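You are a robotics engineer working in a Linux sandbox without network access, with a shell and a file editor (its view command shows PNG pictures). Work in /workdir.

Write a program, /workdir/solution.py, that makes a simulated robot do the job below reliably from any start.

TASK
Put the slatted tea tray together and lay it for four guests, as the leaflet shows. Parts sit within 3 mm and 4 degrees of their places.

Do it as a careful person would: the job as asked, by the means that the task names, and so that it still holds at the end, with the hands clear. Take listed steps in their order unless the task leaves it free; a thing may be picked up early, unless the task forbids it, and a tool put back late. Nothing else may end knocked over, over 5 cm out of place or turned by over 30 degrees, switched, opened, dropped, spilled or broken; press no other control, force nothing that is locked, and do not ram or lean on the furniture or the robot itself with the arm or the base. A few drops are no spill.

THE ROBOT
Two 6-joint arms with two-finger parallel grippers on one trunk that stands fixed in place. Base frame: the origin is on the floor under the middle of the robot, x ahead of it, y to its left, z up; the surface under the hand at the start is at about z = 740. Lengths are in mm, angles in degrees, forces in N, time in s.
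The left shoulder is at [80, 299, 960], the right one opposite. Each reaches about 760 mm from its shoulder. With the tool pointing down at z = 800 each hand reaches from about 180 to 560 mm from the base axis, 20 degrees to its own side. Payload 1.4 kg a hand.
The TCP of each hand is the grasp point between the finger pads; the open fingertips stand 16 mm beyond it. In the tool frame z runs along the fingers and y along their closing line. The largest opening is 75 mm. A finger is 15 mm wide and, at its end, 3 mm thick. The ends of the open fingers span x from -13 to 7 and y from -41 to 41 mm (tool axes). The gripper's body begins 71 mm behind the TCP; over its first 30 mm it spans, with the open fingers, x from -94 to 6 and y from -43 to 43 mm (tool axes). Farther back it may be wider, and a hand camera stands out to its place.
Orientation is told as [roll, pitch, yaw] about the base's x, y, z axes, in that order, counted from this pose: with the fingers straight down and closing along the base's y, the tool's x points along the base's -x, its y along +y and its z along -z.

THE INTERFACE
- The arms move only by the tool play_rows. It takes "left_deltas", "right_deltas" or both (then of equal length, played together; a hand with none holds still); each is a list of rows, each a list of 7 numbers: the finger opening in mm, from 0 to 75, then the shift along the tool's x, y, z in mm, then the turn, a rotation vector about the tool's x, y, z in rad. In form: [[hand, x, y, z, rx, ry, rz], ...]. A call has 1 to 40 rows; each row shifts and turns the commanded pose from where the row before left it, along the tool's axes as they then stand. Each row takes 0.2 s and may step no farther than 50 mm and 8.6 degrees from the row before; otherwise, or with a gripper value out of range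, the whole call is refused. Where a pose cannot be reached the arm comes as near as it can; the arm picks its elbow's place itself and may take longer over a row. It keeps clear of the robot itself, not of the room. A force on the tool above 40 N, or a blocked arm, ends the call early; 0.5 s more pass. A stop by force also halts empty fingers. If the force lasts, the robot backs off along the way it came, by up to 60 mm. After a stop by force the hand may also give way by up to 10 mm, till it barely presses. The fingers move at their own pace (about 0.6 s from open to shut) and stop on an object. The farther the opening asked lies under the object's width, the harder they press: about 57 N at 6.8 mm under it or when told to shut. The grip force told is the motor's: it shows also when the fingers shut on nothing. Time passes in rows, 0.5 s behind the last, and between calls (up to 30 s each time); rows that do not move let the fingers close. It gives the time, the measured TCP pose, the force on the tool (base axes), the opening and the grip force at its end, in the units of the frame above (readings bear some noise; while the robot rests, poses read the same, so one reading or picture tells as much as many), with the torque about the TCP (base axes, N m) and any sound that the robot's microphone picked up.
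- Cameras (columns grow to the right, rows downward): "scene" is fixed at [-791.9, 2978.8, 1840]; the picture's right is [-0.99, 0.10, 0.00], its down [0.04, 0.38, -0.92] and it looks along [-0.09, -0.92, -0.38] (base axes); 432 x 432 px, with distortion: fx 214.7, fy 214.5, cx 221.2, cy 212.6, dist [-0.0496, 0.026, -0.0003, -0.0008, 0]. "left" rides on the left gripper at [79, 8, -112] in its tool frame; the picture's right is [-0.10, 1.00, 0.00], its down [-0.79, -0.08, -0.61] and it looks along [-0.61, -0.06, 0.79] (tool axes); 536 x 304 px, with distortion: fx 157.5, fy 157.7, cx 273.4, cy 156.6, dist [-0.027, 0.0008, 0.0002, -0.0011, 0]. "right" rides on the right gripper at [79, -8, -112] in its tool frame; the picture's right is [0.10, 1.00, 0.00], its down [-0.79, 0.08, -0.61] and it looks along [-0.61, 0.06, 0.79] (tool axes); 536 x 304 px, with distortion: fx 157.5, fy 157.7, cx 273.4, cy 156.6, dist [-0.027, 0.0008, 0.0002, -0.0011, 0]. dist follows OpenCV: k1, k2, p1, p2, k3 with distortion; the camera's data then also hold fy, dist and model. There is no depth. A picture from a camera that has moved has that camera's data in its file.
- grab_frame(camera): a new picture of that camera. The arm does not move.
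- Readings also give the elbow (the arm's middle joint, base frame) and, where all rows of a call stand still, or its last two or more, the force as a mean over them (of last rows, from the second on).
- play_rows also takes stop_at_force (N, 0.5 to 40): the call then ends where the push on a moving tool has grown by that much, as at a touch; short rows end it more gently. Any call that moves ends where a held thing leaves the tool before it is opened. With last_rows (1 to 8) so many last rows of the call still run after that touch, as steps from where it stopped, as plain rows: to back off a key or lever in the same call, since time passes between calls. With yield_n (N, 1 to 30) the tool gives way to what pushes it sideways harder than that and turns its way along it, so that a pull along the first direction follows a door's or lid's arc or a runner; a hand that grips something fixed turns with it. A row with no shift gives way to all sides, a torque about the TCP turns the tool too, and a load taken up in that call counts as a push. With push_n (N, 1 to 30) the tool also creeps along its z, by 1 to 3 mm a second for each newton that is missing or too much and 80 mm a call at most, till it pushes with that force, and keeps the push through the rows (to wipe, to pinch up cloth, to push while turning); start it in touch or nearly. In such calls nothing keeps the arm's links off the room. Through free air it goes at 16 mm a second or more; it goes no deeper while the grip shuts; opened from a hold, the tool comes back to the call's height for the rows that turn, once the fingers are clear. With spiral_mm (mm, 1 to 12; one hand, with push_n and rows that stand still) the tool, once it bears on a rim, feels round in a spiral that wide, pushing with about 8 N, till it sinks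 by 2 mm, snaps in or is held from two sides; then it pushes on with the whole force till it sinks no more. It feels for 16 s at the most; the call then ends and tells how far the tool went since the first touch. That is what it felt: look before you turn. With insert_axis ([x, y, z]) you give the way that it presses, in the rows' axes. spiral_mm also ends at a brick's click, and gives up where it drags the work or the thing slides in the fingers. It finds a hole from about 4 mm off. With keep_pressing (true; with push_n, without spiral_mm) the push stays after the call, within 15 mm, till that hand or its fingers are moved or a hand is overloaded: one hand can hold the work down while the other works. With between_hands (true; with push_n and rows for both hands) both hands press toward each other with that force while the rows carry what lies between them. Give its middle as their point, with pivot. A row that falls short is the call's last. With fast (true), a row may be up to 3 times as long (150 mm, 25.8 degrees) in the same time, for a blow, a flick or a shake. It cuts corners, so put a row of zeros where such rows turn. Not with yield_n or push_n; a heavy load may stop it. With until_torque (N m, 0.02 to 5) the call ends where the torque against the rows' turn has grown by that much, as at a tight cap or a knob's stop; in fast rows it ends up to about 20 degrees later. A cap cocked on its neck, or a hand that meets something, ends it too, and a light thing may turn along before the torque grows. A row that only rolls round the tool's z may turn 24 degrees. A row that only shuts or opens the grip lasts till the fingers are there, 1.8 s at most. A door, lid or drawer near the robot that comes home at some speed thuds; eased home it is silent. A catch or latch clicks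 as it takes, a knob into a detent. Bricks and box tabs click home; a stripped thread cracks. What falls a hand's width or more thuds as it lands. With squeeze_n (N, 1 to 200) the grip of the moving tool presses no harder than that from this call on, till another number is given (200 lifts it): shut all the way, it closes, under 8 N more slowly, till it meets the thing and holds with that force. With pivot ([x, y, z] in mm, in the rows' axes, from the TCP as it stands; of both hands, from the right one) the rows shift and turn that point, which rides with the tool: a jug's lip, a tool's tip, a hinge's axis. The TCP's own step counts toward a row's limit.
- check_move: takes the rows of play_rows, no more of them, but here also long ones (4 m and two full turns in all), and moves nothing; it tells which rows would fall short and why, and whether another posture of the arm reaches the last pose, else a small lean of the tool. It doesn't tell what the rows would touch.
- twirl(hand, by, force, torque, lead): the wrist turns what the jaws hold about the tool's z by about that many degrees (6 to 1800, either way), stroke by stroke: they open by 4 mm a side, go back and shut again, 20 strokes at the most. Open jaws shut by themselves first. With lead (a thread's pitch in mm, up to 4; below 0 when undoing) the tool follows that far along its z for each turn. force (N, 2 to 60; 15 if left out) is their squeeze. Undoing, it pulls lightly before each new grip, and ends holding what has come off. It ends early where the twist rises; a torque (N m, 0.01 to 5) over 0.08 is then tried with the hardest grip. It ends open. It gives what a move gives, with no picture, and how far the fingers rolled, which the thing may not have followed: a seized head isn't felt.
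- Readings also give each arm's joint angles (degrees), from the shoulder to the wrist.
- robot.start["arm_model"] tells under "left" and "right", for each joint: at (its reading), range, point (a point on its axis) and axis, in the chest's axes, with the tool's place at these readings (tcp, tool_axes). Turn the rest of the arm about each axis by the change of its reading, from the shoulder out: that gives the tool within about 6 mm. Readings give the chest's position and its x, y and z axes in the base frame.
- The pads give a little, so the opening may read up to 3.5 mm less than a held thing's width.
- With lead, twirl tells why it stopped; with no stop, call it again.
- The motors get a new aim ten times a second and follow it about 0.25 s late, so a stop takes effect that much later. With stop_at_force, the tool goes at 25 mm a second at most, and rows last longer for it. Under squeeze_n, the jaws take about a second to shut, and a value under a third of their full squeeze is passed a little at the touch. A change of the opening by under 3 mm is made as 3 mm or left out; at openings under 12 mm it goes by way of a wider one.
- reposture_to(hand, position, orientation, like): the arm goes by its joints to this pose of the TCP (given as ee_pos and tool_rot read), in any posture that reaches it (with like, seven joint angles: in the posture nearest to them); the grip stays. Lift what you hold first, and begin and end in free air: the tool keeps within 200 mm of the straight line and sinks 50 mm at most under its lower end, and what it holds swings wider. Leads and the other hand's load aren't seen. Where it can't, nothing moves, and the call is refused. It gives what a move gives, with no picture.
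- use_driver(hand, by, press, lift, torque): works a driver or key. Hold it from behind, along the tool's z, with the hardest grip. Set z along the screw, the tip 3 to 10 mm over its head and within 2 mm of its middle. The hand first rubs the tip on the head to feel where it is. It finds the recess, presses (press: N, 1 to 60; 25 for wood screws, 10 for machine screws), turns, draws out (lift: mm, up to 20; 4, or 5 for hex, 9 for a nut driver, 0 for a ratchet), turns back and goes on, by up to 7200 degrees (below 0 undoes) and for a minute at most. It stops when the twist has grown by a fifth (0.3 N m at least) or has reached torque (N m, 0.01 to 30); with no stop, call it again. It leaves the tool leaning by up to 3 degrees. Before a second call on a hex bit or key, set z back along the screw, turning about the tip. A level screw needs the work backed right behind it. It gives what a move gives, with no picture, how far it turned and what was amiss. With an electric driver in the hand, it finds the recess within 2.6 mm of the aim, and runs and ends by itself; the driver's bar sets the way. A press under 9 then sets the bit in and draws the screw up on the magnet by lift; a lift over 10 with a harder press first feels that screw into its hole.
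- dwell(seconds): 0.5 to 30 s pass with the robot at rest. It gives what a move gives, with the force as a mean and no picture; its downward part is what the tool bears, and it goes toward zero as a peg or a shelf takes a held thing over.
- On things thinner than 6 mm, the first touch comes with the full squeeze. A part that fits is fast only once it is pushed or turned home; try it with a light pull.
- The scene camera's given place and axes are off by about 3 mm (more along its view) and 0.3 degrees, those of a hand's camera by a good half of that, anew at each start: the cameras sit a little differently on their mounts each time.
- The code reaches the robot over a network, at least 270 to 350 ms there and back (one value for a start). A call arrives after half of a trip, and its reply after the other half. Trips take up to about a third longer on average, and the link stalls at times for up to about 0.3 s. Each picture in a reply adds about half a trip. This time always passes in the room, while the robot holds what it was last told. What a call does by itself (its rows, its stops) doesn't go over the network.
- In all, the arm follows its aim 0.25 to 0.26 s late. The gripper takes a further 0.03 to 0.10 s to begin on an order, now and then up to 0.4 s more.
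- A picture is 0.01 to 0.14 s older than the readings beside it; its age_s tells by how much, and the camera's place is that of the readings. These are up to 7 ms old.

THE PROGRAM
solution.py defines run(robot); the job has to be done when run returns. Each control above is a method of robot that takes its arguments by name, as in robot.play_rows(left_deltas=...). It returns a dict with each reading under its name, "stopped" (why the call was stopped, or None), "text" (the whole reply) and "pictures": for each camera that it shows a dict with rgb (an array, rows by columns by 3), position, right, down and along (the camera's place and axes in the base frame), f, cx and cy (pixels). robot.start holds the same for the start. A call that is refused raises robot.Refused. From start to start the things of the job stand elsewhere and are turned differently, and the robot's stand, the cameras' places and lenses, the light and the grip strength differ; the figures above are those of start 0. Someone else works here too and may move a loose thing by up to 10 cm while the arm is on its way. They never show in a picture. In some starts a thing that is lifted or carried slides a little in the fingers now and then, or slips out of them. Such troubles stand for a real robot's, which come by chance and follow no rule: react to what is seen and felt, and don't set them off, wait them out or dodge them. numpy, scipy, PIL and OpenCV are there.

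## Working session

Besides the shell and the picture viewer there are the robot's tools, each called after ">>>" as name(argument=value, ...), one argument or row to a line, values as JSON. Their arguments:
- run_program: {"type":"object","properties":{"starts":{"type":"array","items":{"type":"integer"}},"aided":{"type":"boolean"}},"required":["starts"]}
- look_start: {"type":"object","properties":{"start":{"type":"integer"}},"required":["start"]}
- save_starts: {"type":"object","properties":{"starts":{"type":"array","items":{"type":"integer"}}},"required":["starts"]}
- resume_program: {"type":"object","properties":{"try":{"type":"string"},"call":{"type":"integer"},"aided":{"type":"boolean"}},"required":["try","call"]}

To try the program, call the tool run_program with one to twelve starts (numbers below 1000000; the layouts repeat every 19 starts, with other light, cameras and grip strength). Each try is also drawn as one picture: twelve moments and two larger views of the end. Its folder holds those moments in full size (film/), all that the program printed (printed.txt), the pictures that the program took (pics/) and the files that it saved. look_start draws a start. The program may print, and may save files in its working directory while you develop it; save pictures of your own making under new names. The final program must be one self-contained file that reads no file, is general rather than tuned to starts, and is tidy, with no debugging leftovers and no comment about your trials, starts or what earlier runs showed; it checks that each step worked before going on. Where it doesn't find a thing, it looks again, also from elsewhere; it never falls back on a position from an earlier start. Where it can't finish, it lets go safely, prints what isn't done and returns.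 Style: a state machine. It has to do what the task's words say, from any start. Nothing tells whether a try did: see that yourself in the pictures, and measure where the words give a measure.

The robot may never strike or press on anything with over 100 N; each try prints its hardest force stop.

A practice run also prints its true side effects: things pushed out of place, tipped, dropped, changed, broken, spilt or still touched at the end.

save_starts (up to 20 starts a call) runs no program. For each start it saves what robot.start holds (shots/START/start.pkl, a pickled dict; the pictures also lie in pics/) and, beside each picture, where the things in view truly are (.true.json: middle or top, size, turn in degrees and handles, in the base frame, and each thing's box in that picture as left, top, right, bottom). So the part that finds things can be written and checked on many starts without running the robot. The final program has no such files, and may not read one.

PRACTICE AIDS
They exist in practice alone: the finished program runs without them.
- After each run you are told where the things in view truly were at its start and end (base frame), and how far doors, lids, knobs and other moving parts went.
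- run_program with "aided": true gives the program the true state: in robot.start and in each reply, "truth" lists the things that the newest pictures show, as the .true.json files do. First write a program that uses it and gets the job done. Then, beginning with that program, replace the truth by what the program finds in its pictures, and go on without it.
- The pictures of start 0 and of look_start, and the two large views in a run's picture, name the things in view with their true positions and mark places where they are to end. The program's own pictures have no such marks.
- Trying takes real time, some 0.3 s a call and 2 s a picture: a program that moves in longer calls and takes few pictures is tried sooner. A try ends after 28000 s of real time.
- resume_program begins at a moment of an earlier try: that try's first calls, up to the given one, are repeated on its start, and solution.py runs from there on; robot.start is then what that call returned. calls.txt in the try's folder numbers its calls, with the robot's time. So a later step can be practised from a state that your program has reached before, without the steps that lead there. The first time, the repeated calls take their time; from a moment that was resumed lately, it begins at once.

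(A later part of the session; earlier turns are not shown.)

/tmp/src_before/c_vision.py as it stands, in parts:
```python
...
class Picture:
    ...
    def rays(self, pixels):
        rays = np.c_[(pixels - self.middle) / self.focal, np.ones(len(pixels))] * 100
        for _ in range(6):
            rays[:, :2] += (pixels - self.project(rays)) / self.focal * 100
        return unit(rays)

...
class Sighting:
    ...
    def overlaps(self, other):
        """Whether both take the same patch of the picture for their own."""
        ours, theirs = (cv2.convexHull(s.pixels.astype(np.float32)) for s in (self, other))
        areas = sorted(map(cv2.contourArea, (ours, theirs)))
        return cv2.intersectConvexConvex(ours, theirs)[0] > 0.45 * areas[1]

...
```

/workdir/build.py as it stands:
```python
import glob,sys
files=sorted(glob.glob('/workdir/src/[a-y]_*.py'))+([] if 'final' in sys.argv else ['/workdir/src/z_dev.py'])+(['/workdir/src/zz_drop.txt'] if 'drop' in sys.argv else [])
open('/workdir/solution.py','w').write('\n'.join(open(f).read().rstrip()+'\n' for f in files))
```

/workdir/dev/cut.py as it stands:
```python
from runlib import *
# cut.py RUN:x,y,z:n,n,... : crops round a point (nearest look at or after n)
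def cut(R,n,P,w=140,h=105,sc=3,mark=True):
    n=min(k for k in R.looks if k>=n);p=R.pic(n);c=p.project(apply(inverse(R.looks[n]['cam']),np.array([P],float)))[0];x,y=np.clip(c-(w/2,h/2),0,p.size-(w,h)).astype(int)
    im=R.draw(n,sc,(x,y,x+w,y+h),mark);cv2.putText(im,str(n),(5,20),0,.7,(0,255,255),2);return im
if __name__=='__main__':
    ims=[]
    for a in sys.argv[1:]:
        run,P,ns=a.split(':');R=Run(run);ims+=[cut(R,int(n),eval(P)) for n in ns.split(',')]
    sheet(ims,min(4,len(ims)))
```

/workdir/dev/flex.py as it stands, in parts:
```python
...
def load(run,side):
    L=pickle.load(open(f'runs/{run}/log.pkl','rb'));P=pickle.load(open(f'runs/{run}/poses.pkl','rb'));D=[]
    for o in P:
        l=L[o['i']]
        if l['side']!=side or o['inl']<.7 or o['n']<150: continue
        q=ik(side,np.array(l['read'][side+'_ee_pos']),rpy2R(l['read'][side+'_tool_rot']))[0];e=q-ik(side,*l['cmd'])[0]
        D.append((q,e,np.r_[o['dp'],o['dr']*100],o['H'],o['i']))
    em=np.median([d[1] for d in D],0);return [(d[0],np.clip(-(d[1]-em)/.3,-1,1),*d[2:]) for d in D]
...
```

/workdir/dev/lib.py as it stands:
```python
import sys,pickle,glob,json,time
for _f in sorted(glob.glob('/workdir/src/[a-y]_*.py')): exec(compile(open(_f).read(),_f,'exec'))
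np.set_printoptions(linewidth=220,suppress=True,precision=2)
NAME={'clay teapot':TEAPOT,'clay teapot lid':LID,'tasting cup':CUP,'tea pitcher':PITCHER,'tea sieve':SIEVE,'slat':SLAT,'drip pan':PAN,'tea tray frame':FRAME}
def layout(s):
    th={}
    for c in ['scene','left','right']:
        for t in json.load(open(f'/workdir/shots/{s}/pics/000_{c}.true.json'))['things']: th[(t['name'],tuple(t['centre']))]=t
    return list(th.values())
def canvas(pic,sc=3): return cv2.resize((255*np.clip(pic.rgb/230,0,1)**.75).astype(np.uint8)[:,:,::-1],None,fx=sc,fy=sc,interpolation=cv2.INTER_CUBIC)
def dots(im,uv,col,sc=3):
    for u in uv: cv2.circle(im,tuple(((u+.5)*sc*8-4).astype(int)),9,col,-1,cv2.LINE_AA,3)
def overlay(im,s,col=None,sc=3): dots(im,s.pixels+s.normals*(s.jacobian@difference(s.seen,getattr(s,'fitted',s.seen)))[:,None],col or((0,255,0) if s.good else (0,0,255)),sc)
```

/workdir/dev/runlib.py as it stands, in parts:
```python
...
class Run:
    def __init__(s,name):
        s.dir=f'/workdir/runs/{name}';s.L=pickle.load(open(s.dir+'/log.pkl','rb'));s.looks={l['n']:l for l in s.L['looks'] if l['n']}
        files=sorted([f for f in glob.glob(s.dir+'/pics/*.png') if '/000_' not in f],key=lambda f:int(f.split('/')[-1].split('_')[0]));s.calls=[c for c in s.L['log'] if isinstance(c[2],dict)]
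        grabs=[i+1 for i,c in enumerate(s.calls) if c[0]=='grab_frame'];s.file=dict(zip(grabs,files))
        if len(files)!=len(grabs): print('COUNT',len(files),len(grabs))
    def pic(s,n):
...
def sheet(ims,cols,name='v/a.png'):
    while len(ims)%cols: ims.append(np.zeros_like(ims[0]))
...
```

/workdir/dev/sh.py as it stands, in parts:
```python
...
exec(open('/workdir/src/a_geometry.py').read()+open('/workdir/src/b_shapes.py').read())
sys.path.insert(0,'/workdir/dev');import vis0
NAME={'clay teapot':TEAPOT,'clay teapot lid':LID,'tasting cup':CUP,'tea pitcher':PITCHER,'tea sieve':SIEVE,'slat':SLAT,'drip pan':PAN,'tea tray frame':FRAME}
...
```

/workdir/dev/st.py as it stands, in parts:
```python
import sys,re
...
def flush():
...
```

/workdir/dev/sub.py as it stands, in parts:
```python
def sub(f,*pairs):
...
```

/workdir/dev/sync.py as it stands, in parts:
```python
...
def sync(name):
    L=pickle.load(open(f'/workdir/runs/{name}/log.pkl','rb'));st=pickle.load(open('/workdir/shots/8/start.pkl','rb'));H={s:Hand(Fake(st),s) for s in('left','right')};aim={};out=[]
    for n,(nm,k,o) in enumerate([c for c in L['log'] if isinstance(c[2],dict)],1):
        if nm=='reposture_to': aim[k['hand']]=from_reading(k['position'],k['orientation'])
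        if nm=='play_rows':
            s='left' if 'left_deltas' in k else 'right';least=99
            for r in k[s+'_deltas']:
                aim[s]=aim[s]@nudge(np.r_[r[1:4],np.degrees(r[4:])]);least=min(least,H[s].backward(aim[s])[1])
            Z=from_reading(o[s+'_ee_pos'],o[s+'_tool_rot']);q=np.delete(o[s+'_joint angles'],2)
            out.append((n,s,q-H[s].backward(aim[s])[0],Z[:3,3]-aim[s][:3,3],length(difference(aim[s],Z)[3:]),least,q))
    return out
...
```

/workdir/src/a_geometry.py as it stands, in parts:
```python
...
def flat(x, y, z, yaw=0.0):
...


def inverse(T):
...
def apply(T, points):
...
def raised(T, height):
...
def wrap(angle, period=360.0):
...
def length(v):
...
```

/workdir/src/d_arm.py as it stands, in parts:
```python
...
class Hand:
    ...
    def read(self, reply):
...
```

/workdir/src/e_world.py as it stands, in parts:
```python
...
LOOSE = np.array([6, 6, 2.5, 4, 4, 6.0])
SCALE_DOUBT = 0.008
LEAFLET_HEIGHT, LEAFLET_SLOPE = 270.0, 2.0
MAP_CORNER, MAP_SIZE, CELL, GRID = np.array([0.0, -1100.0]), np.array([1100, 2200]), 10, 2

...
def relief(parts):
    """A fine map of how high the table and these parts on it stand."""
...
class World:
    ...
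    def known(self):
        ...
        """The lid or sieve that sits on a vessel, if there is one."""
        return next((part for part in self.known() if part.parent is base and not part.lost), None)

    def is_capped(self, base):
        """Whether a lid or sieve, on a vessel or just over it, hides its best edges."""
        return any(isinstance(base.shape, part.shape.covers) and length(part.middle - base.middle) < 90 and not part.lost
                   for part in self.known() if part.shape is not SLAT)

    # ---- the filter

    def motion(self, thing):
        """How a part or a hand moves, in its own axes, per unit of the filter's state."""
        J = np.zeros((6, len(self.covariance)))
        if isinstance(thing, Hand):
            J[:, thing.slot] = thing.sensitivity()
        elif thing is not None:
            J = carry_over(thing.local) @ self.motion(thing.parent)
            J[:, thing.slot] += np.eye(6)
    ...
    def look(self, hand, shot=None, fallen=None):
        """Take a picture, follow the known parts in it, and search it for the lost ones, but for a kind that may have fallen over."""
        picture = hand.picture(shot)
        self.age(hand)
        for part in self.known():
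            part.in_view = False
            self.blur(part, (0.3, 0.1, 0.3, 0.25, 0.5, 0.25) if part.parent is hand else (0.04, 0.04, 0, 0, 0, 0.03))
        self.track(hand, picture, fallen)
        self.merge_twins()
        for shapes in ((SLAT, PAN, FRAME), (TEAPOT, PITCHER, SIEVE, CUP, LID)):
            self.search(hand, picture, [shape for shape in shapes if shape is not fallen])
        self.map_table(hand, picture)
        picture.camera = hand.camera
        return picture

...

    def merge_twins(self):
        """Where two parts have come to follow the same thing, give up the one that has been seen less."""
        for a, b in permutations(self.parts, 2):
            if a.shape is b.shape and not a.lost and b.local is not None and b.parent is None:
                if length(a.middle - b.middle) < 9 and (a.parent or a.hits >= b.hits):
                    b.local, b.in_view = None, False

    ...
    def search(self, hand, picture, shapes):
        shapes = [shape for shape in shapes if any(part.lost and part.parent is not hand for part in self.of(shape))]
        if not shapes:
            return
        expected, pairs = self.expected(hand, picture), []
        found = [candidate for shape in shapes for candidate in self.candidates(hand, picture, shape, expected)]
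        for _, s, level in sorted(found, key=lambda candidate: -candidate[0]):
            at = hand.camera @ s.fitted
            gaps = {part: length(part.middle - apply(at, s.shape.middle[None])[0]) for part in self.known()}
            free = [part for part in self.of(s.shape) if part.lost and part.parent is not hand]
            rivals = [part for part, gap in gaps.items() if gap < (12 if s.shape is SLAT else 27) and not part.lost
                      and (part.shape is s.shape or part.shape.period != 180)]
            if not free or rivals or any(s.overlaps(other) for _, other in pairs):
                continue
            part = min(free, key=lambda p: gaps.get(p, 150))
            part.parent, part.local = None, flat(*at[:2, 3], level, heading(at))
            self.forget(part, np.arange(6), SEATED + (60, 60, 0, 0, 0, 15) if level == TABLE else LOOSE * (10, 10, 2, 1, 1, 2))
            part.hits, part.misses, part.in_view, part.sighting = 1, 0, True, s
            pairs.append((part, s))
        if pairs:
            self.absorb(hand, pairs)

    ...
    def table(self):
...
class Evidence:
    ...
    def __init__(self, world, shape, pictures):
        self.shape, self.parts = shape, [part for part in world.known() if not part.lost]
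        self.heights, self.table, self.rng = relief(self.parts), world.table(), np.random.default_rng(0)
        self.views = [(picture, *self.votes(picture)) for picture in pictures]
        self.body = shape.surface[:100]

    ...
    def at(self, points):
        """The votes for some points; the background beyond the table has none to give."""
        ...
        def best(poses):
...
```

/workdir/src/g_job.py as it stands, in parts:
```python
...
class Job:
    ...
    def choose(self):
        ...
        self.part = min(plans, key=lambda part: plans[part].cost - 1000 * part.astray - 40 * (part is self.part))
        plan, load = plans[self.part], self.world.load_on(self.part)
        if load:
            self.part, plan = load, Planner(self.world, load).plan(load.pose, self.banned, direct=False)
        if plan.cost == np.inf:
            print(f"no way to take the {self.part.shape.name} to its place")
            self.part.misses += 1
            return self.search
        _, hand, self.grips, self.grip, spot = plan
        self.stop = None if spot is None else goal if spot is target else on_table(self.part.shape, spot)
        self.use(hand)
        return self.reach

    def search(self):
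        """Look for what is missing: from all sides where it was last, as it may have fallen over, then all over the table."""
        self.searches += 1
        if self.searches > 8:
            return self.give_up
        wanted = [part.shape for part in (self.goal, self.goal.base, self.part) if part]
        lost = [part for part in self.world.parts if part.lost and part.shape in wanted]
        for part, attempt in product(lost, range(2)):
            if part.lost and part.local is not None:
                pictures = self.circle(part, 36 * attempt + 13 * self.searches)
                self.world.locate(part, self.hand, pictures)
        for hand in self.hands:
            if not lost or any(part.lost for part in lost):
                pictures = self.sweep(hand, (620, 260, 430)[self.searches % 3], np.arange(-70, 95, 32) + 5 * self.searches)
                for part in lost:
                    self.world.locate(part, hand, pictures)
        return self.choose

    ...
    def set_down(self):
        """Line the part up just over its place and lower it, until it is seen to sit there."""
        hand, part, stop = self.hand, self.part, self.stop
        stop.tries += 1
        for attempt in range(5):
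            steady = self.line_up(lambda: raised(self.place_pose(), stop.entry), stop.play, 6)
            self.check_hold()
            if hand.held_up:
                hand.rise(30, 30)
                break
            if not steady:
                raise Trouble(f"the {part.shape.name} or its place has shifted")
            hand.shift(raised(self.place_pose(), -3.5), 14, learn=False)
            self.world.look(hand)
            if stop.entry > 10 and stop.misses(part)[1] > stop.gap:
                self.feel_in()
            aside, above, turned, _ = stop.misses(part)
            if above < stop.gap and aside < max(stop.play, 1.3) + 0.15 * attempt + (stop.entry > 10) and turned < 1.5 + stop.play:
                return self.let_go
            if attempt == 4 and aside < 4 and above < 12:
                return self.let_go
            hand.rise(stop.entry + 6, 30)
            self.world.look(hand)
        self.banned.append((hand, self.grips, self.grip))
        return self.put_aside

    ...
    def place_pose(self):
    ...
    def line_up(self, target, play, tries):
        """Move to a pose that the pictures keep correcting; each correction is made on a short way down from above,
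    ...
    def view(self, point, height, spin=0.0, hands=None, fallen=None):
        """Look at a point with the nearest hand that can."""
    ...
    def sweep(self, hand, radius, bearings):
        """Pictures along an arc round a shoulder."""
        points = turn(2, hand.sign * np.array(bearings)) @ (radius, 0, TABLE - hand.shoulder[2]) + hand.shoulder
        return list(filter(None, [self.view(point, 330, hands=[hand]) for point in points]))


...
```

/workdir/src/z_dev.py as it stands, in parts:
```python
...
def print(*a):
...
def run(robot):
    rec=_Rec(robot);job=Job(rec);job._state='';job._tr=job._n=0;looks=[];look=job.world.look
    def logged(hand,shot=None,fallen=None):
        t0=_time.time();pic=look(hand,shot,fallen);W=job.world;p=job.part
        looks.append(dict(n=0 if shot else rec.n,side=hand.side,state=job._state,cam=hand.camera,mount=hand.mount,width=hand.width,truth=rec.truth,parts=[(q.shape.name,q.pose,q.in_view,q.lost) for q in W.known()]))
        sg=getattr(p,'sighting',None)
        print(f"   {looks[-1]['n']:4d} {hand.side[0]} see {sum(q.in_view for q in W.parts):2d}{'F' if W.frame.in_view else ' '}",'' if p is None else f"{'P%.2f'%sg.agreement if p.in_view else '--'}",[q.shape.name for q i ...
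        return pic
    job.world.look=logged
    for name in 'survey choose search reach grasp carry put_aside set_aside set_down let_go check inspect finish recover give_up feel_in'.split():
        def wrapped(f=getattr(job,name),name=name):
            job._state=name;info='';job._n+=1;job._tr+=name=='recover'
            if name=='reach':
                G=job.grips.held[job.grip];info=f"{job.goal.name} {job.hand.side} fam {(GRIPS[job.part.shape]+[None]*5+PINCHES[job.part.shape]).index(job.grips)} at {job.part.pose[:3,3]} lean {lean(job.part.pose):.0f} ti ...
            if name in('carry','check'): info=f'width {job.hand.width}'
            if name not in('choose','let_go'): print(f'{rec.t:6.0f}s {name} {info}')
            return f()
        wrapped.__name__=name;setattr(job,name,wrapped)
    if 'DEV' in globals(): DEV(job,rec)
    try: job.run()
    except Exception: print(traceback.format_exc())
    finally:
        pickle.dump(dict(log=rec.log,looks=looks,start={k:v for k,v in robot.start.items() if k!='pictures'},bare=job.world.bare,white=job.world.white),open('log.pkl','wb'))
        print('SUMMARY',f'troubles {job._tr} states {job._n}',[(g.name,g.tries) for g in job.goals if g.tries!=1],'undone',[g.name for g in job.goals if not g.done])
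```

View /workdir/v/a.png

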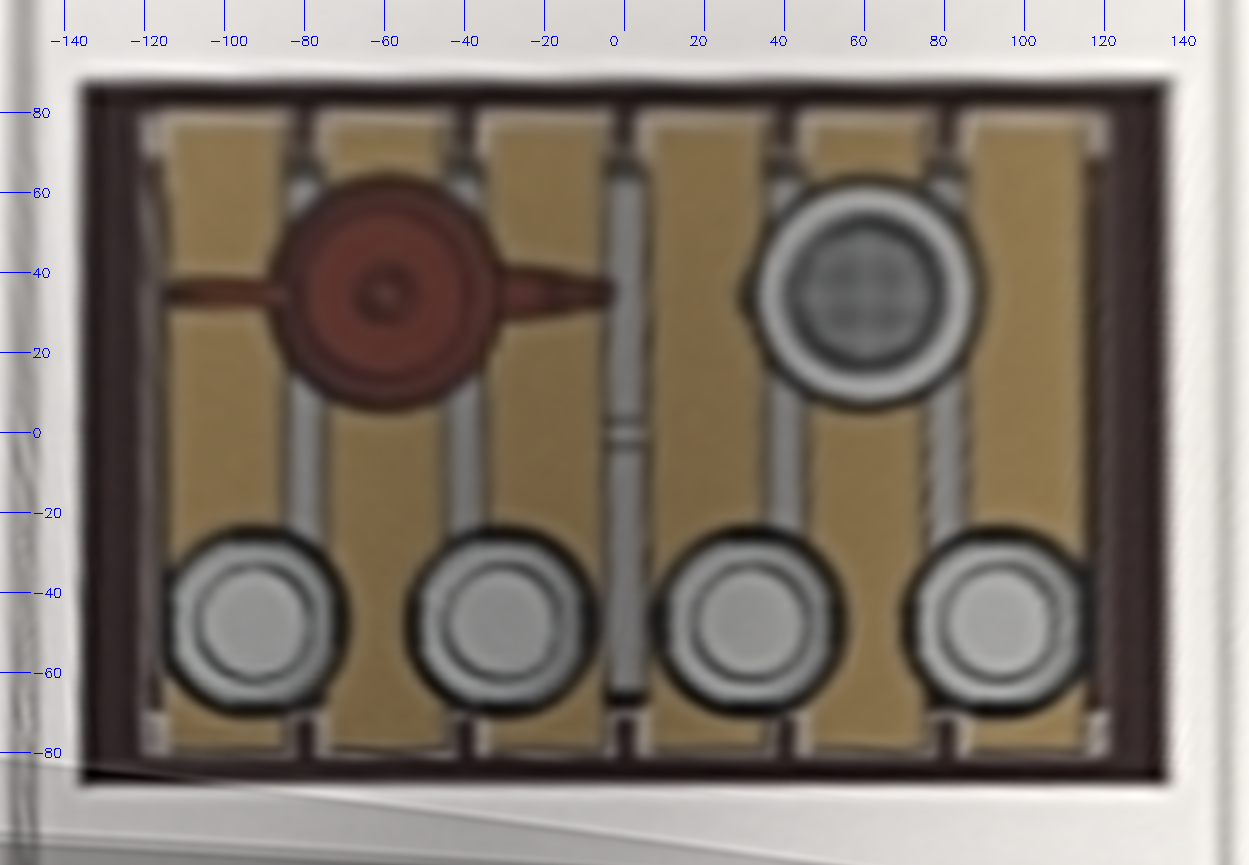

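```bash
cd /workdir/dev; cat > /tmp/a.py <<'E'
import sys,os,re; sys.path.insert(0,'/workdir/dev')
from runlib import *
by={}
for name in sorted(os.listdir('/workdir/runs')):
    if name>='023' and os.path.exists(f'/workdir/runs/{name}/log.pkl'): by[int(name.split('start')[1])%19]=name
ims=[]
for k in sorted(by):
    R=Run(by[k]);best=(0,)
    for n,l in list(R.looks.items())[::3]:
        if l['cam'][2,3]<960 or l['cam'][2,2]<-0.85: continue
        F=[T for a,T,v,lost in l['parts'] if a=='frame']
        if not F: continue
        p=R.pic(n);m=cv2.morphologyEx(p.pale.astype(np.uint8)*(p.light>1.45)*(p.blind==0),cv2.MORPH_CLOSE,np.ones((13,13)));c,lab,st,mid=cv2.connectedComponentsWithStats(m)
        for i in range(1,c):
            x,y,w,h,a=st[i];r=l['cam'][:3,:3]@p.rays(mid[i][None])[0];g=l['cam'][:3,3]+r*(800-l['cam'][2,3])/min(r[2],-.01);g=apply(inverse(F[0]),g[None])[0]
            if 250<g[1]<520 and abs(g[0])<250 and a>best[0] and y>2 and x>2 and x+w<534 and w<260: best=(a,n,x,y,w,h)
    if not best[0]: print(k,'none');continue
    _,n,x,y,w,h=best;im=cv2.imread(R.file[n])[y:y+h,x:x+w][::-1,::-1];im=cv2.resize(im,(380,230),interpolation=cv2.INTER_CUBIC);cv2.putText(im,str(k),(5,20),0,.7,(0,0,255),2);ims.append(im)
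sheet(ims,4)
E
python3 /tmp/a.py && echo ok
```

```text
ok
```

View /workdir/v/a.png

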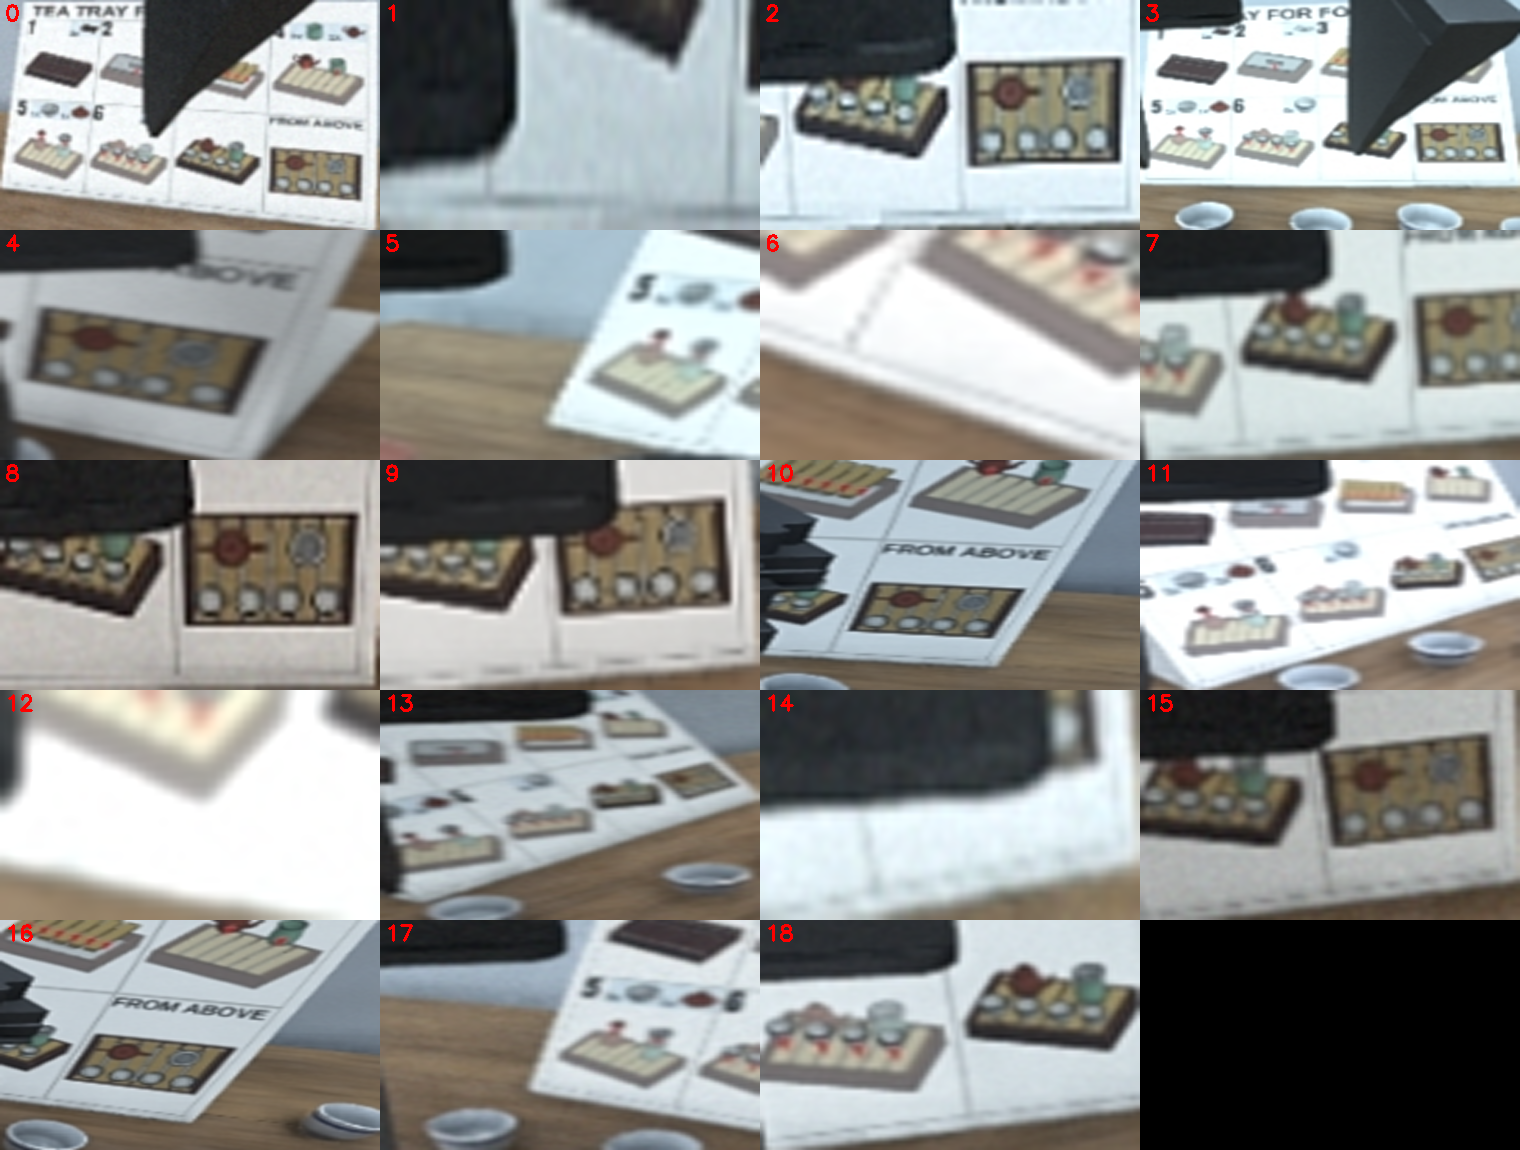

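```bash
cd /workdir; dev/tr.sh 027_start10{0,1,2,3,4,5,6,7,8,9} 027_start110 027_start111 | cut -c1-250; cat dev/tr.sh
```

```text
== 027_start100
1104s #796 cup 4 left fam 0 at [579 533 739] lean 1 tilt 30 to 'cup 4'|. grasp..... carry.. set_down....... check.. inspect.. finish !The tray is laid.! 
== 027_start101
1075s #684 cup 4 left fam 0 at [321 259. 788] lean 0 tilt 0 to 'cup 4'|. grasp.. carry.. set_down..... check.. inspect.. finish !The tray is laid.! 
== 027_start102
258s #160 slat 4 left fam 0 at [410 62 740] lean 0 tilt 0 to 'slat 4'|. grasp- !grasp: the slat is not where it was! recover.
1021s #648 cup 4 left fam 0 at [322 256 788] lean 0 tilt 0 to 'cup 4'|. grasp... carry.. set_down... check.. inspect.. finish !The tray is laid.! 
== 027_start103
898s #613 cup 4 left fam 0 at [573 498 739] lean 0 tilt 20 to 'cup 4'|. grasp..... carry.. set_down.. check.. inspect.. finish !The tray is laid.! 
== 027_start104
1123s #751 cup 4 left fam 0 at [615 529 739] lean 0 tilt 30 to 'cup 4'|. grasp........ carry.. set_down....... check.. inspect.. finish !The tray is laid.! 
== 027_start105
248s #166 slat 4 left fam 0 at [409. 105 740. ] lean 0 tilt 0 to 'slat 4'|. grasp... !the held thing left the tool! recover search-----
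438s #289 slat 6 left fam 1 at [203. 97 739] lean 0 tilt 0 to 'table'| !["left hand out of reach, approached as far as the arm can: row 24 (row 24: the arm would meet the ro! recover.
597s #391 teapot left fam 0 at [442 777 740] lean 0 tilt 38 to 'table'|. grasp. !grasp: the teapot is not where it was! recover.
960s #646 cup 4 left fam 0 at [526 547 739] lean 0 tilt 0 to 'cup 4'|. grasp...... carry.. set_down.. check.. inspect.. finish !The tray is laid.! 
== 027_start106
45s #24 drip pan right fam 0 at [355 -11 740] lean 0 tilt 0 to 'drip pan'|. grasp..... carry.. set_down.. put_aside carry.. set_aside.. check..
944s #627 cup 4 right fam 0 at [522 -98. 739] lean 0 tilt 0 to 'cup 4'|. grasp.. carry.. set_down... check... inspect.. finish !The tray is laid.! 
== 027_start107
931s #611 cup 4 left fam 0 at [566 510 739] lean 1 tilt 20 to 'cup 4'|. grasp..... carry.. set_down....... check.. inspect.. finish !The tray is laid.! 
== 027_start108
364s #235 slat 6 left fam 0 at [286 999. 740. ] lean 0 tilt 50 to 'table'|- search---------------.....
931s #592 cup 4 right fam 0 at [548 -24 740] lean 0 tilt 30 to 'cup 4'|. grasp..... carry.. set_down..... check.. inspect.. finish !The tray is laid.! 
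== 027_start109
927s #596 cup 4 left fam 0 at [559 569 739] lean 0 tilt 30 to 'cup 4'|. grasp........ carry.. set_down... check.. inspect.. finish !The tray is laid.! 
== 027_start110
1061s #705 cup 4 left fam 0 at [563 563 739] lean 1 tilt 30 to 'cup 4'|. grasp..... carry.. set_down.... check.. inspect.. finish !The tray is laid.! 
== 027_start111
784s #503 cup 4 left fam 0 at [620 100 739] lean 0 tilt 30 to 'cup 4'|. grasp...... carry.. set_down.......... check.. inspect.. finish !The tray is laid.! 
#!/bin/bash
# tr.sh RUN... : only the troubled steps
cd /workdir; for r in "$@"; do echo "== $r"; python3 dev/st.py $r | tail -n +2 | grep -E '!|put_aside|search|lean [1-9][0-9]' | sed -E "s/ to \(('[a-z 0-9]*'), array[^|]*/ to \1/; s/TEXT [0-9]* //g; s/!carry: practice drop!//; s/!\['heard: thud'\]!//; s/!SUMMARY.*//; s/\['stopped in row [0-9]+ \([a-z ]*\): ([a-z ]*)[^!]*/\1/g; s/share [0-9.]* //; s/\.[0-9]+//g" | cut -c1-330; done
```

```bash
cd /workdir; awk '/^ *[0-9]+s/{t=$1+0} t>=45 && t<=100' runs/027_start106/trace.txt | cut -c1-200; echo; awk '/^ *[0-9]+s/{t=$1+0} t>=438 && t<=460' runs/027_start105/trace.txt | cut -c1-420;  echo; awk '/^ *[0-9]+s/{t=$1+0} t>=364 && t<=372' runs/027_start108/trace.txt | cut -c1-200; cd dev; cat > /tmp/a.py <<'E'
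import sys; sys.path.insert(0,'/workdir/dev')
from cut import *
R=Run('027_start108');ims=[]
ns=[n for n,l in R.looks.items() if any(a=='slat' and T[1,3]>900 and v for a,T,v,lost in l['parts'])];print(ns)
ims=[cut(R,n,(286,999,746)) for n in (ns[0],ns[-1],236)]
R=Run('027_start106');ims+=[cut(R,n,(320,-250,790),420,304,1)[:304] for n in (41,)]
ims=[cv2.resize(i,(420,315)) for i in ims];sheet(ims,4)
E
python3 /tmp/a.py
```

```text
    45s reach drip pan right fam 0 at [355.2 -11.3 740.1] lean 0 tilt 0 to ('drip pan', array([ 312.2, -250.1]))
     26 r see  7F P1.00   grasp [-1.   3.5 61.4 -0.   0.2  0.3] M[355.2 -11.  752.6] L0 T[361.0, -9.0, 752.0] 1.0 0
    49s grasp 
     28 r see  7F P1.00   grasp [-1.4  2.3 22.7 -0.4 -0.4 -0.2] M[355.2 -10.6 752.6] L0 T[361.0, -9.0, 752.0] 1.0 0
     31 r see  7F P1.00   grasp [-0.6 -1.3 24.5  0.1 -0.   0.1] M[355.2 -10.4 752.6] L0 T[361.0, -9.0, 752.0] 1.0 0
     33 r see  7F P1.00   grasp [-2.5  0.4 -1.1 -0.  -0.2  0.4] M[355.3 -10.  752.6] L0 T[361.0, -9.0, 752.0] 1.0 0
     36 r see  7F P1.00   grasp [ 1.2 -2.2  1.1  0.2  0.4  0. ] M[355.3  -9.8 752.6] L0 T[361.0, -9.0, 752.0] 1.0 0
     39 r see  7F P1.00   grasp [-1.4  0.  -0.3 -0.   0.1  0. ] M[355.3  -9.6 752.6] L0 T[361.0, -9.0, 752.0] 1.0 0
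    70s carry width 5.7
     42 r see  8F P1.00   inhand [ 0.8  0.4  3.   0.3  0.1 -0.1]
     44 r see  6F P1.00   est [ 2.2 -6.4 45.9] yaw 0.1 lean 1.1 TRUE [ 3.  -6.  42.7] yaw 0.0 tilt 1 inhand [ 0.8  0.4  0.9  0.2  0.7 -0.1]
    76s set_down 
     46 r see  5F P1.00   est [ 2.5 -6.3 27.8] yaw 0.1 lean 2.8 TRUE [ 3.  -5.  26.7] yaw 0.0 tilt 6 inhand [ 0.8 -0.5 -0.   1.9  1.5  0.2]
     49 r see  6F P1.00   est [ 2.4 -6.7 30.2] yaw 0.2 lean 1.8 TRUE [ 3.  -5.  29.7] yaw 0.0 tilt 4 inhand [ 0.8 -0.7 -0.1  2.2  2.6  0.3]
    85s put_aside 
    85s carry width 5.7
     51 r see  5  P1.00   inhand [ 0.8 -0.2 -0.5  1.   2.9  0.2]
     53 r see  7F P1.00   est [ 2.9 -1.3 38.3] yaw -0.2 lean 1.1 inhand [ 0.8  0.1 -0.5  0.3  3.   0. ]
    91s set_aside 
     55 r see  7F P1.00   est [-0.9 -1.6  6.6] yaw 0.0 lean 0.7 inhand [ 0.8  0.2 -0.6  0.2  2.8 -0. ]
     57 r see  7F P1.00   est [-1.3  0.1  0.7] yaw 0.2 lean 0.1 inhand [ 0.8  0.2 -0.6  0.1  2.8 -0.1]

   438s reach slat 6 left fam 1 at [203.   97.9 739.9] lean 0 tilt 0 to ('table', array([245., 105.]))
   TEXT 291 ["left hand out of reach, approached as far as the arm can: row 24 (row 24: the arm would meet the robot's body; short by 6.0 mm and 2.0 degrees)"]
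reach: the left arm was stopped: a pose was out of reach
   445s recover 
    295 l see  3  P1.00   M[202.9  98.  745.9] L0 T[209.0, 95.0, 746.0] 1.0 0
   456s reach slat 6 right fam 1 at [202.8  97.9 739.9] lean 0 tilt 20 to ('table', array([245., 105.]))
    298 r see  2F P1.00   grasp [18.5 -7.2 51.  -0.1  0.3 -0.2] M[202.8  97.9 745.9] L0 T[209.0, 95.0, 746.0] 1.0 0

   364s reach slat 6 left fam 0 at [286.9 999.  740. ] lean 0 tilt 50 to ('table', array([305.,  75.]))
    238 l see  0  -- ['slat']  grasp [54.5  8.5 40.1 -0.7  1.3 -0.1]
   369s search 
    240 l see  0  -- ['slat'] 
    242 l see  0  -- ['slat'] 
    244 l see  0  -- ['slat'] 
    246 l see  0  -- ['slat'] 
    248 l see  0  -- ['slat'] 
    250 l see  0  -- ['slat'] 
    252 l see  0  -- ['slat'] 
    254 l see  0  -- ['slat'] 
    256 l see  0  -- ['slat'] 
    258 l see  0  -- ['slat'] 
    260 l see  8F -- ['slat'] 
    262 l see  8F -- ['slat'] 
    264 l see  2  -- ['slat'] 
    266 l see  1  -- ['slat'] 
    268 l see  0  -- ['slat'] 
    271 r see  7F P1.00   M[ 618.4 -589.3  746. ] L0 T[602.0, -597.0, 746.0] 5.0 0
    273 r see  7F P1.00   M[ 618.9 -590.1  746. ] L0 T[602.0, -597.0, 746.0] 5.0 0
    275 r see  7F P1.00   M[ 619.6 -590.9  746. ] L0 T[602.0, -597.0, 746.0] 5.0 0
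    277 r see  6F P1.00   M[ 619.6 -590.9  746. ] L0 T[602.0, -597.0, 746.0] 5.0 0
    279 r see  1  P1.00   M[ 619.6 -590.8  746. ] L0 T[602.0, -597.0, 746.0] 5.0 0
[11]
```

View /workdir/v/a.png

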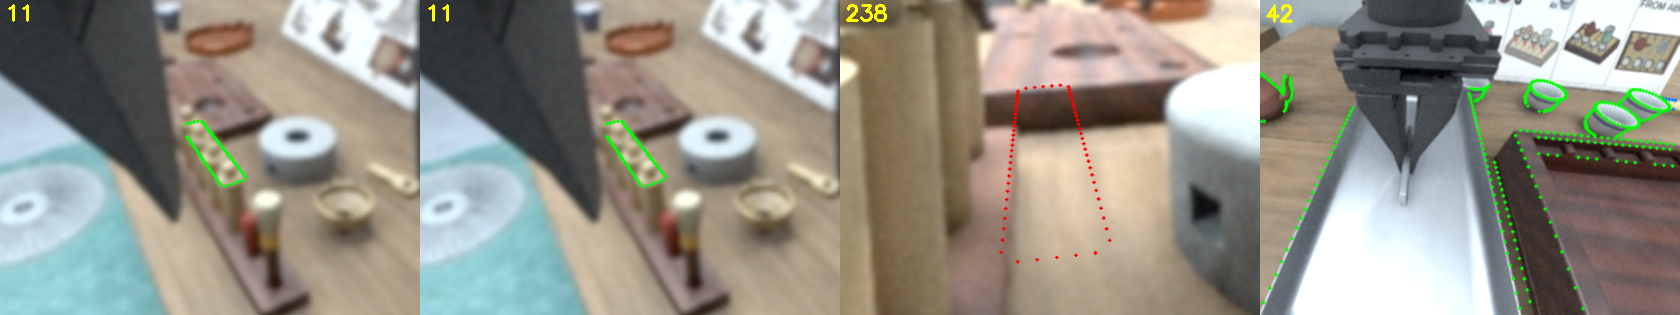

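```bash
cd /workdir/dev; cat > /tmp/a.py <<'E'
import sys,os; sys.path.insert(0,'/workdir/dev')
from runlib import *
own=defaultdict(float) if 0 else {};foreign={}
for name in sorted(os.listdir('/workdir/runs')):
    if name<'015' or not os.path.exists(f'/workdir/runs/{name}/log.pkl'): continue
    L=pickle.load(open(f'/workdir/runs/{name}/log.pkl','rb'));k=int(name.split('start')[1])%19;F=None;ph=set()
    for l in L['looks']:
        for t in l['truth'] or []:
            if t['name']=='tea tray frame': F=np.array(t['centre'])
    if F is None: continue
    for l in L['looks']:
        for t in l['truth'] or []:
            d=length((np.array(t['centre'])-F)[:2])
            if t['name'] in NAME: own[k]=max(own.get(k,0),d)
            else: foreign.setdefault(k,{})[t['name']]=(round(d),int(t['size'][2]))
        for a,T,v,lost in l['parts']:
            if v and l['truth'] is not None and not any(NAME.get(t['name']) and NAME[t['name']].name==a and length((t['centre']-T[:3,3])[:2])<70 for t in l['truth']) and length((T[:3,3]-F)[:2])>560: ph.add((a,*((T[:2,3]/50).round()*50).astype(int).tolist(),round(length((T[:3,3]-F)[:2])/50)*50))
    if ph: print(name,'phantoms',ph)
for k in sorted(own): print(k,round(own[k]),sorted(foreign.get(k,{}).items(),key=lambda a:a[1])[:5])
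E
python3 /tmp/a.py | cut -c1-220
```

```text
023_start13 phantoms {('slat', 300, 1000, 1250)}
025_start13 phantoms {('slat', 300, 1000, 1250)}
026_start10 phantoms {('sieve', -400, 1000, 1000)}
027_start108 phantoms {('slat', 300, 1000, 1250)}
0 462 [('leaflet', (403, 265)), ('jasmine', (1041, 36)), ('oolong', (1125, 36)), ('tea brick', (1143, 22))]
1 550 [('leaflet', (399, 265)), ('jasmine', (1041, 36)), ('oolong', (1125, 36)), ('tea brick', (1143, 22))]
2 511 [('leaflet', (369, 265)), ('jasmine', (1041, 36)), ('oolong', (1125, 36)), ('tea brick', (1143, 22))]
3 529 [('leaflet', (401, 265)), ('jasmine', (1042, 36)), ('oolong', (1125, 36)), ('tea brick', (1143, 22))]
4 520 [('leaflet', (306, 265)), ('jasmine', (1041, 36)), ('oolong', (1125, 36)), ('tea brick', (1143, 22))]
5 511 [('leaflet', (396, 265)), ('jasmine', (1041, 36)), ('oolong', (1125, 36)), ('tea brick', (1143, 22))]
6 482 [('leaflet', (397, 265)), ('jasmine', (1041, 36)), ('oolong', (1125, 36)), ('tea brick', (1143, 22))]
7 497 [('leaflet', (352, 265)), ('jasmine', (1040, 36)), ('oolong', (1124, 36)), ('tea brick', (1142, 22))]
8 454 [('leaflet', (381, 265)), ('jasmine', (1041, 36)), ('oolong', (1125, 36)), ('tea brick', (1143, 22))]
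9 566 [('leaflet', (395, 265)), ('jasmine', (1041, 36)), ('oolong', (1125, 36)), ('tea brick', (1143, 22))]
10 502 [('leaflet', (397, 265)), ('jasmine', (1041, 36)), ('oolong', (1125, 36)), ('tea brick', (1143, 22))]
11 487 [('leaflet', (363, 265)), ('mill brush', (1012, 103)), ('crank handle', (1052, 56)), ('hopper', (1056, 36)), ('peg rack', (1112, 20))]
12 487 [('leaflet', (399, 265)), ('jasmine', (1040, 36)), ('oolong', (1124, 36)), ('tea brick', (1142, 22))]
13 497 [('leaflet', (403, 265)), ('mill brush', (1003, 103)), ('crank handle', (1051, 56)), ('hopper', (1055, 36)), ('mill leg', (1091, 86))]
14 478 [('leaflet', (400, 265)), ('jasmine', (1041, 36)), ('oolong', (1125, 36)), ('tea brick', (1143, 22))]
15 454 [('leaflet', (370, 265)), ('jasmine', (1040, 36)), ('oolong', (1124, 36)), ('tea brick', (1142, 22))]
16 503 [('leaflet', (402, 265)), ('jasmine', (1041, 36)), ('oolong', (1125, 36)), ('tea brick', (1143, 22))]
17 523 [('leaflet', (389, 265)), ('jasmine', (1041, 36)), ('oolong', (1125, 36)), ('tea brick', (1143, 22))]
18 522 [('leaflet', (355, 265)), ('jasmine', (1041, 36)), ('oolong', (1125, 36)), ('tea brick', (1143, 22))]
```

```bash
cd /workdir; cat > /tmp/e.py <<'E'
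import sys; sys.path.insert(0,'/workdir/dev')
from sub import *
sub('src/e_world.py',
('SCALE_DOUBT = 0.008\n','SCALE_DOUBT = 0.008\nKIT_RADIUS = 780.0\n'),
('''    # ---- the filter
''','''    def among_kit(self, points):
        """Which points are near enough to the frame not to belong to other work on the table."""
        if self.frame.lost or self.frame.hits < 2:
            return np.ones(points.shape[:-1], bool)
        return length((points - self.frame.middle)[..., :2]) < KIT_RADIUS

    # ---- the filter
'''),
('        self.merge_twins()\n','        self.weed()\n'),
('''    def merge_twins(self):
        """Where two parts have come to follow the same thing, give up the one that has been seen less."""
''','''    def weed(self):
        """Give up parts that are far from the kit and, of two that have come to follow the same thing, the less seen."""
        for part in self.known():
            if part.parent is None and not self.among_kit(part.middle):
                part.local, part.in_view = None, False
'''),
('''            if not free or rivals or any(s.overlaps(other) for _, other in pairs):
''','''            if not free or rivals or not self.among_kit(at[:3, 3]) or any(s.overlaps(other) for _, other in pairs):
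'''),
('''relief(self.parts), world.table(), np.random.default_rng(0)
''','''relief(self.parts), world.table() & world.among_kit(world.cells), np.random.default_rng(0)
'''))
sub('src/g_job.py',
('''        return list(filter(None, [self.view(point, 330, hands=[hand]) for point in points]))
''','''        return list(filter(None, [self.view(point, 330, hands=[hand]) for point in points if self.world.among_kit(point)]))
'''),
('''        stop.tries += 1
        for attempt in range(5):
''','''        stop.tries += 1
        if part.shape is PAN:
            self.line_up(lambda: raised(self.place_pose(), FRAME.height - FRAME.floor + 3), 3.0, 3)
        for attempt in range(5):
'''),
('''        _, hand, self.grips, self.grip, spot = plan
''','''        if self.part.hits < 2:
            return self.confirm
        _, hand, self.grips, self.grip, spot = plan
'''),
('''    def search(self):
''','''    def confirm(self):
        """Look from a safe height at a part that has been seen only once, before the hand comes down near it."""
        part = self.part
        self.view(part.middle, 250)
        part.hits, part.misses = 2, part.misses + (not part.in_view and not part.fallen)
        return self.choose

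    def search(self):
'''))
sub('src/z_dev.py',("'survey choose search","'survey choose confirm search"))
E
python3 /tmp/e.py; grep -n "hits" src/*.py | cut -c1-170
```

```text
src/e_world.py:44:        self.hits = self.misses = 0
src/e_world.py:114:        if self.frame.lost or self.frame.hits < 2:
src/e_world.py:249:            part.hits, part.misses, part.in_view, part.sighting = part.hits + 1, 0, True, s
src/e_world.py:260:                if length(a.middle - b.middle) < 9 and (a.parent or a.hits >= b.hits):
src/e_world.py:365:            part.hits, part.misses, part.in_view, part.sighting = 1, 0, True, s
src/e_world.py:384:        part.parent, part.local, part.hits, part.misses = hand, inverse(hand.pose) @ T, 1, 0
src/e_world.py:393:            if part.in_view and part.hits > 1 and part.parent is None:
src/g_job.py:116:        if self.part.hits < 2:
src/g_job.py:127:        part.hits, part.misses = 2, part.misses + (not part.in_view and not part.fallen)
```

```bash
cd /workdir; cat > /tmp/e.py <<'E'
import sys; sys.path.insert(0,'/workdir/dev')
from sub import *
sub('src/e_world.py',('hand, inverse(hand.pose) @ T, 1, 0','hand, inverse(hand.pose) @ T, len(pictures), 0'))
sub('src/g_job.py',
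('''        part = self.part
        self.view(part.middle, 250)
        part.hits, part.misses = 2, part.misses + (not part.in_view and not part.fallen)
''','''        self.part.hits += 1
        self.view(self.part.middle, 250)
'''))
E
python3 /tmp/e.py; python3 build.py; sed -i "s/| cut -c1-330; done/| grep -v 'The tray is laid' | cut -c1-330; done/" dev/tr.sh; python3 - <<'E'
import re
s=open('/workdir/dev/tr.sh').read()
s=s.replace("| tail -n +2 |","| tail -n +2 | sed 's/!The tray is laid.!//' |").replace("| grep -v 'The tray is laid' ","").replace("'!|put_aside|search|","'!|put_aside|confirm|search|")
open('/workdir/dev/tr.sh','w').write(s)
E
cat > dev/fin.py <<'E'
# worst true errors at the end of aided runs, from the last truth of each part
import sys,os
from runlib import *
for name in sorted(os.listdir('/workdir/runs')):
    if not name.startswith(tuple(sys.argv[1:])) or not os.path.exists(f'/workdir/runs/{name}/log.pkl'): continue
    L=pickle.load(open(f'/workdir/runs/{name}/log.pkl','rb'));ts=[l['truth'] for l in L['looks'] if l['state']=='inspect' and l['truth']][-2:]
    if not ts: print(name,'no inspect');continue
    T={(t['name'],*np.round(np.array(t['centre'][:2])/15)):t for tt in ts for t in tt if t['name'] in NAME};F=[t for t in T.values() if t['name']=='tea tray frame'][0];B=inverse(flat(*F['centre'][:2],0,F['yaw']));w={}
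    G={PAN:[(0,0,760,0)],SLAT:[(x,0,782,0) for x in range(-100,101,40)],TEAPOT:[(-59,35,816,0)],PITCHER:[(60,35,821,180)],LID:[(-60,35,851,0)],SIEVE:[(60,35,853,0)],CUP:[(x,-47,804,0) for x in (-93,-31,31,93)]}
    for t in T.values():
        sh=NAME[t['name']]
        if sh is FRAME: continue
        p=apply(B,np.array([t['centre']]))[0];g=min(G[sh],key=lambda g:length(p-g[:3]));w[sh.name]=np.maximum(w.get(sh.name,0),(length(p-g[:3]),abs(wrap(t['yaw']-F['yaw']-g[3],sh.period)) if sh.period else 0,t['tilt']))
    print(name,' '.join(f"{k[-7:]} {v[0]:.1f}"+(f'/{v[1]:.0f}' if v[1] else '')+(f' TILT{v[2]}' if v[2]>1 else '')+('!!' if v[0]>2.7 or v[1]>3 else '') for k,v in w.items()))
E
cd dev; python3 fin.py 027
```

```text
027_start100 rip pan 1.4 slat 1.4 teapot 1.4/1 lid 2.2 pitcher 1.0 sieve 1.4 cup 2.0
027_start101 rip pan 2.0 slat 1.0 teapot 1.0 lid 2.2 pitcher 1.4/1 sieve 2.0 cup 2.2
027_start102 rip pan 1.0 slat 1.4 teapot 0.0 lid 1.0 pitcher 1.4/1 sieve 2.0 cup 1.4
027_start103 rip pan 1.4 slat 1.4 teapot 1.0 lid 1.4 pitcher 2.0/1 sieve 1.4 cup 1.0
027_start104 rip pan 2.0 slat 1.0 teapot 1.0 lid 0.0 pitcher 1.0/1 sieve 1.0 cup 2.2
027_start105 rip pan 1.0 slat 1.0 teapot 1.4/1 lid 1.0 pitcher 0.0/1 sieve 0.0 cup 1.4
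027_start106 rip pan 0.0 slat 1.0 teapot 2.0 lid 2.2 pitcher 1.0/2 sieve 1.4 cup 1.4
027_start107 rip pan 2.2 slat 1.4 teapot 1.0 lid 1.4 pitcher 1.0 sieve 1.4 cup 1.0
027_start108 rip pan 1.0 slat 1.4 teapot 1.4 lid 1.0 pitcher 1.0/1 sieve 0.0 cup 2.2
027_start109 rip pan 1.0 slat 1.4 teapot 1.0 lid 1.0 pitcher 1.0/1 sieve 1.0 cup 2.0
027_start110 rip pan 0.0 slat 1.4 teapot 0.0 lid 0.0 pitcher 1.4/1 sieve 1.4 cup 1.0
027_start111 rip pan 1.0 slat 1.0 teapot 0.0 lid 1.4 pitcher 1.4 sieve 1.4 cup 1.4
```

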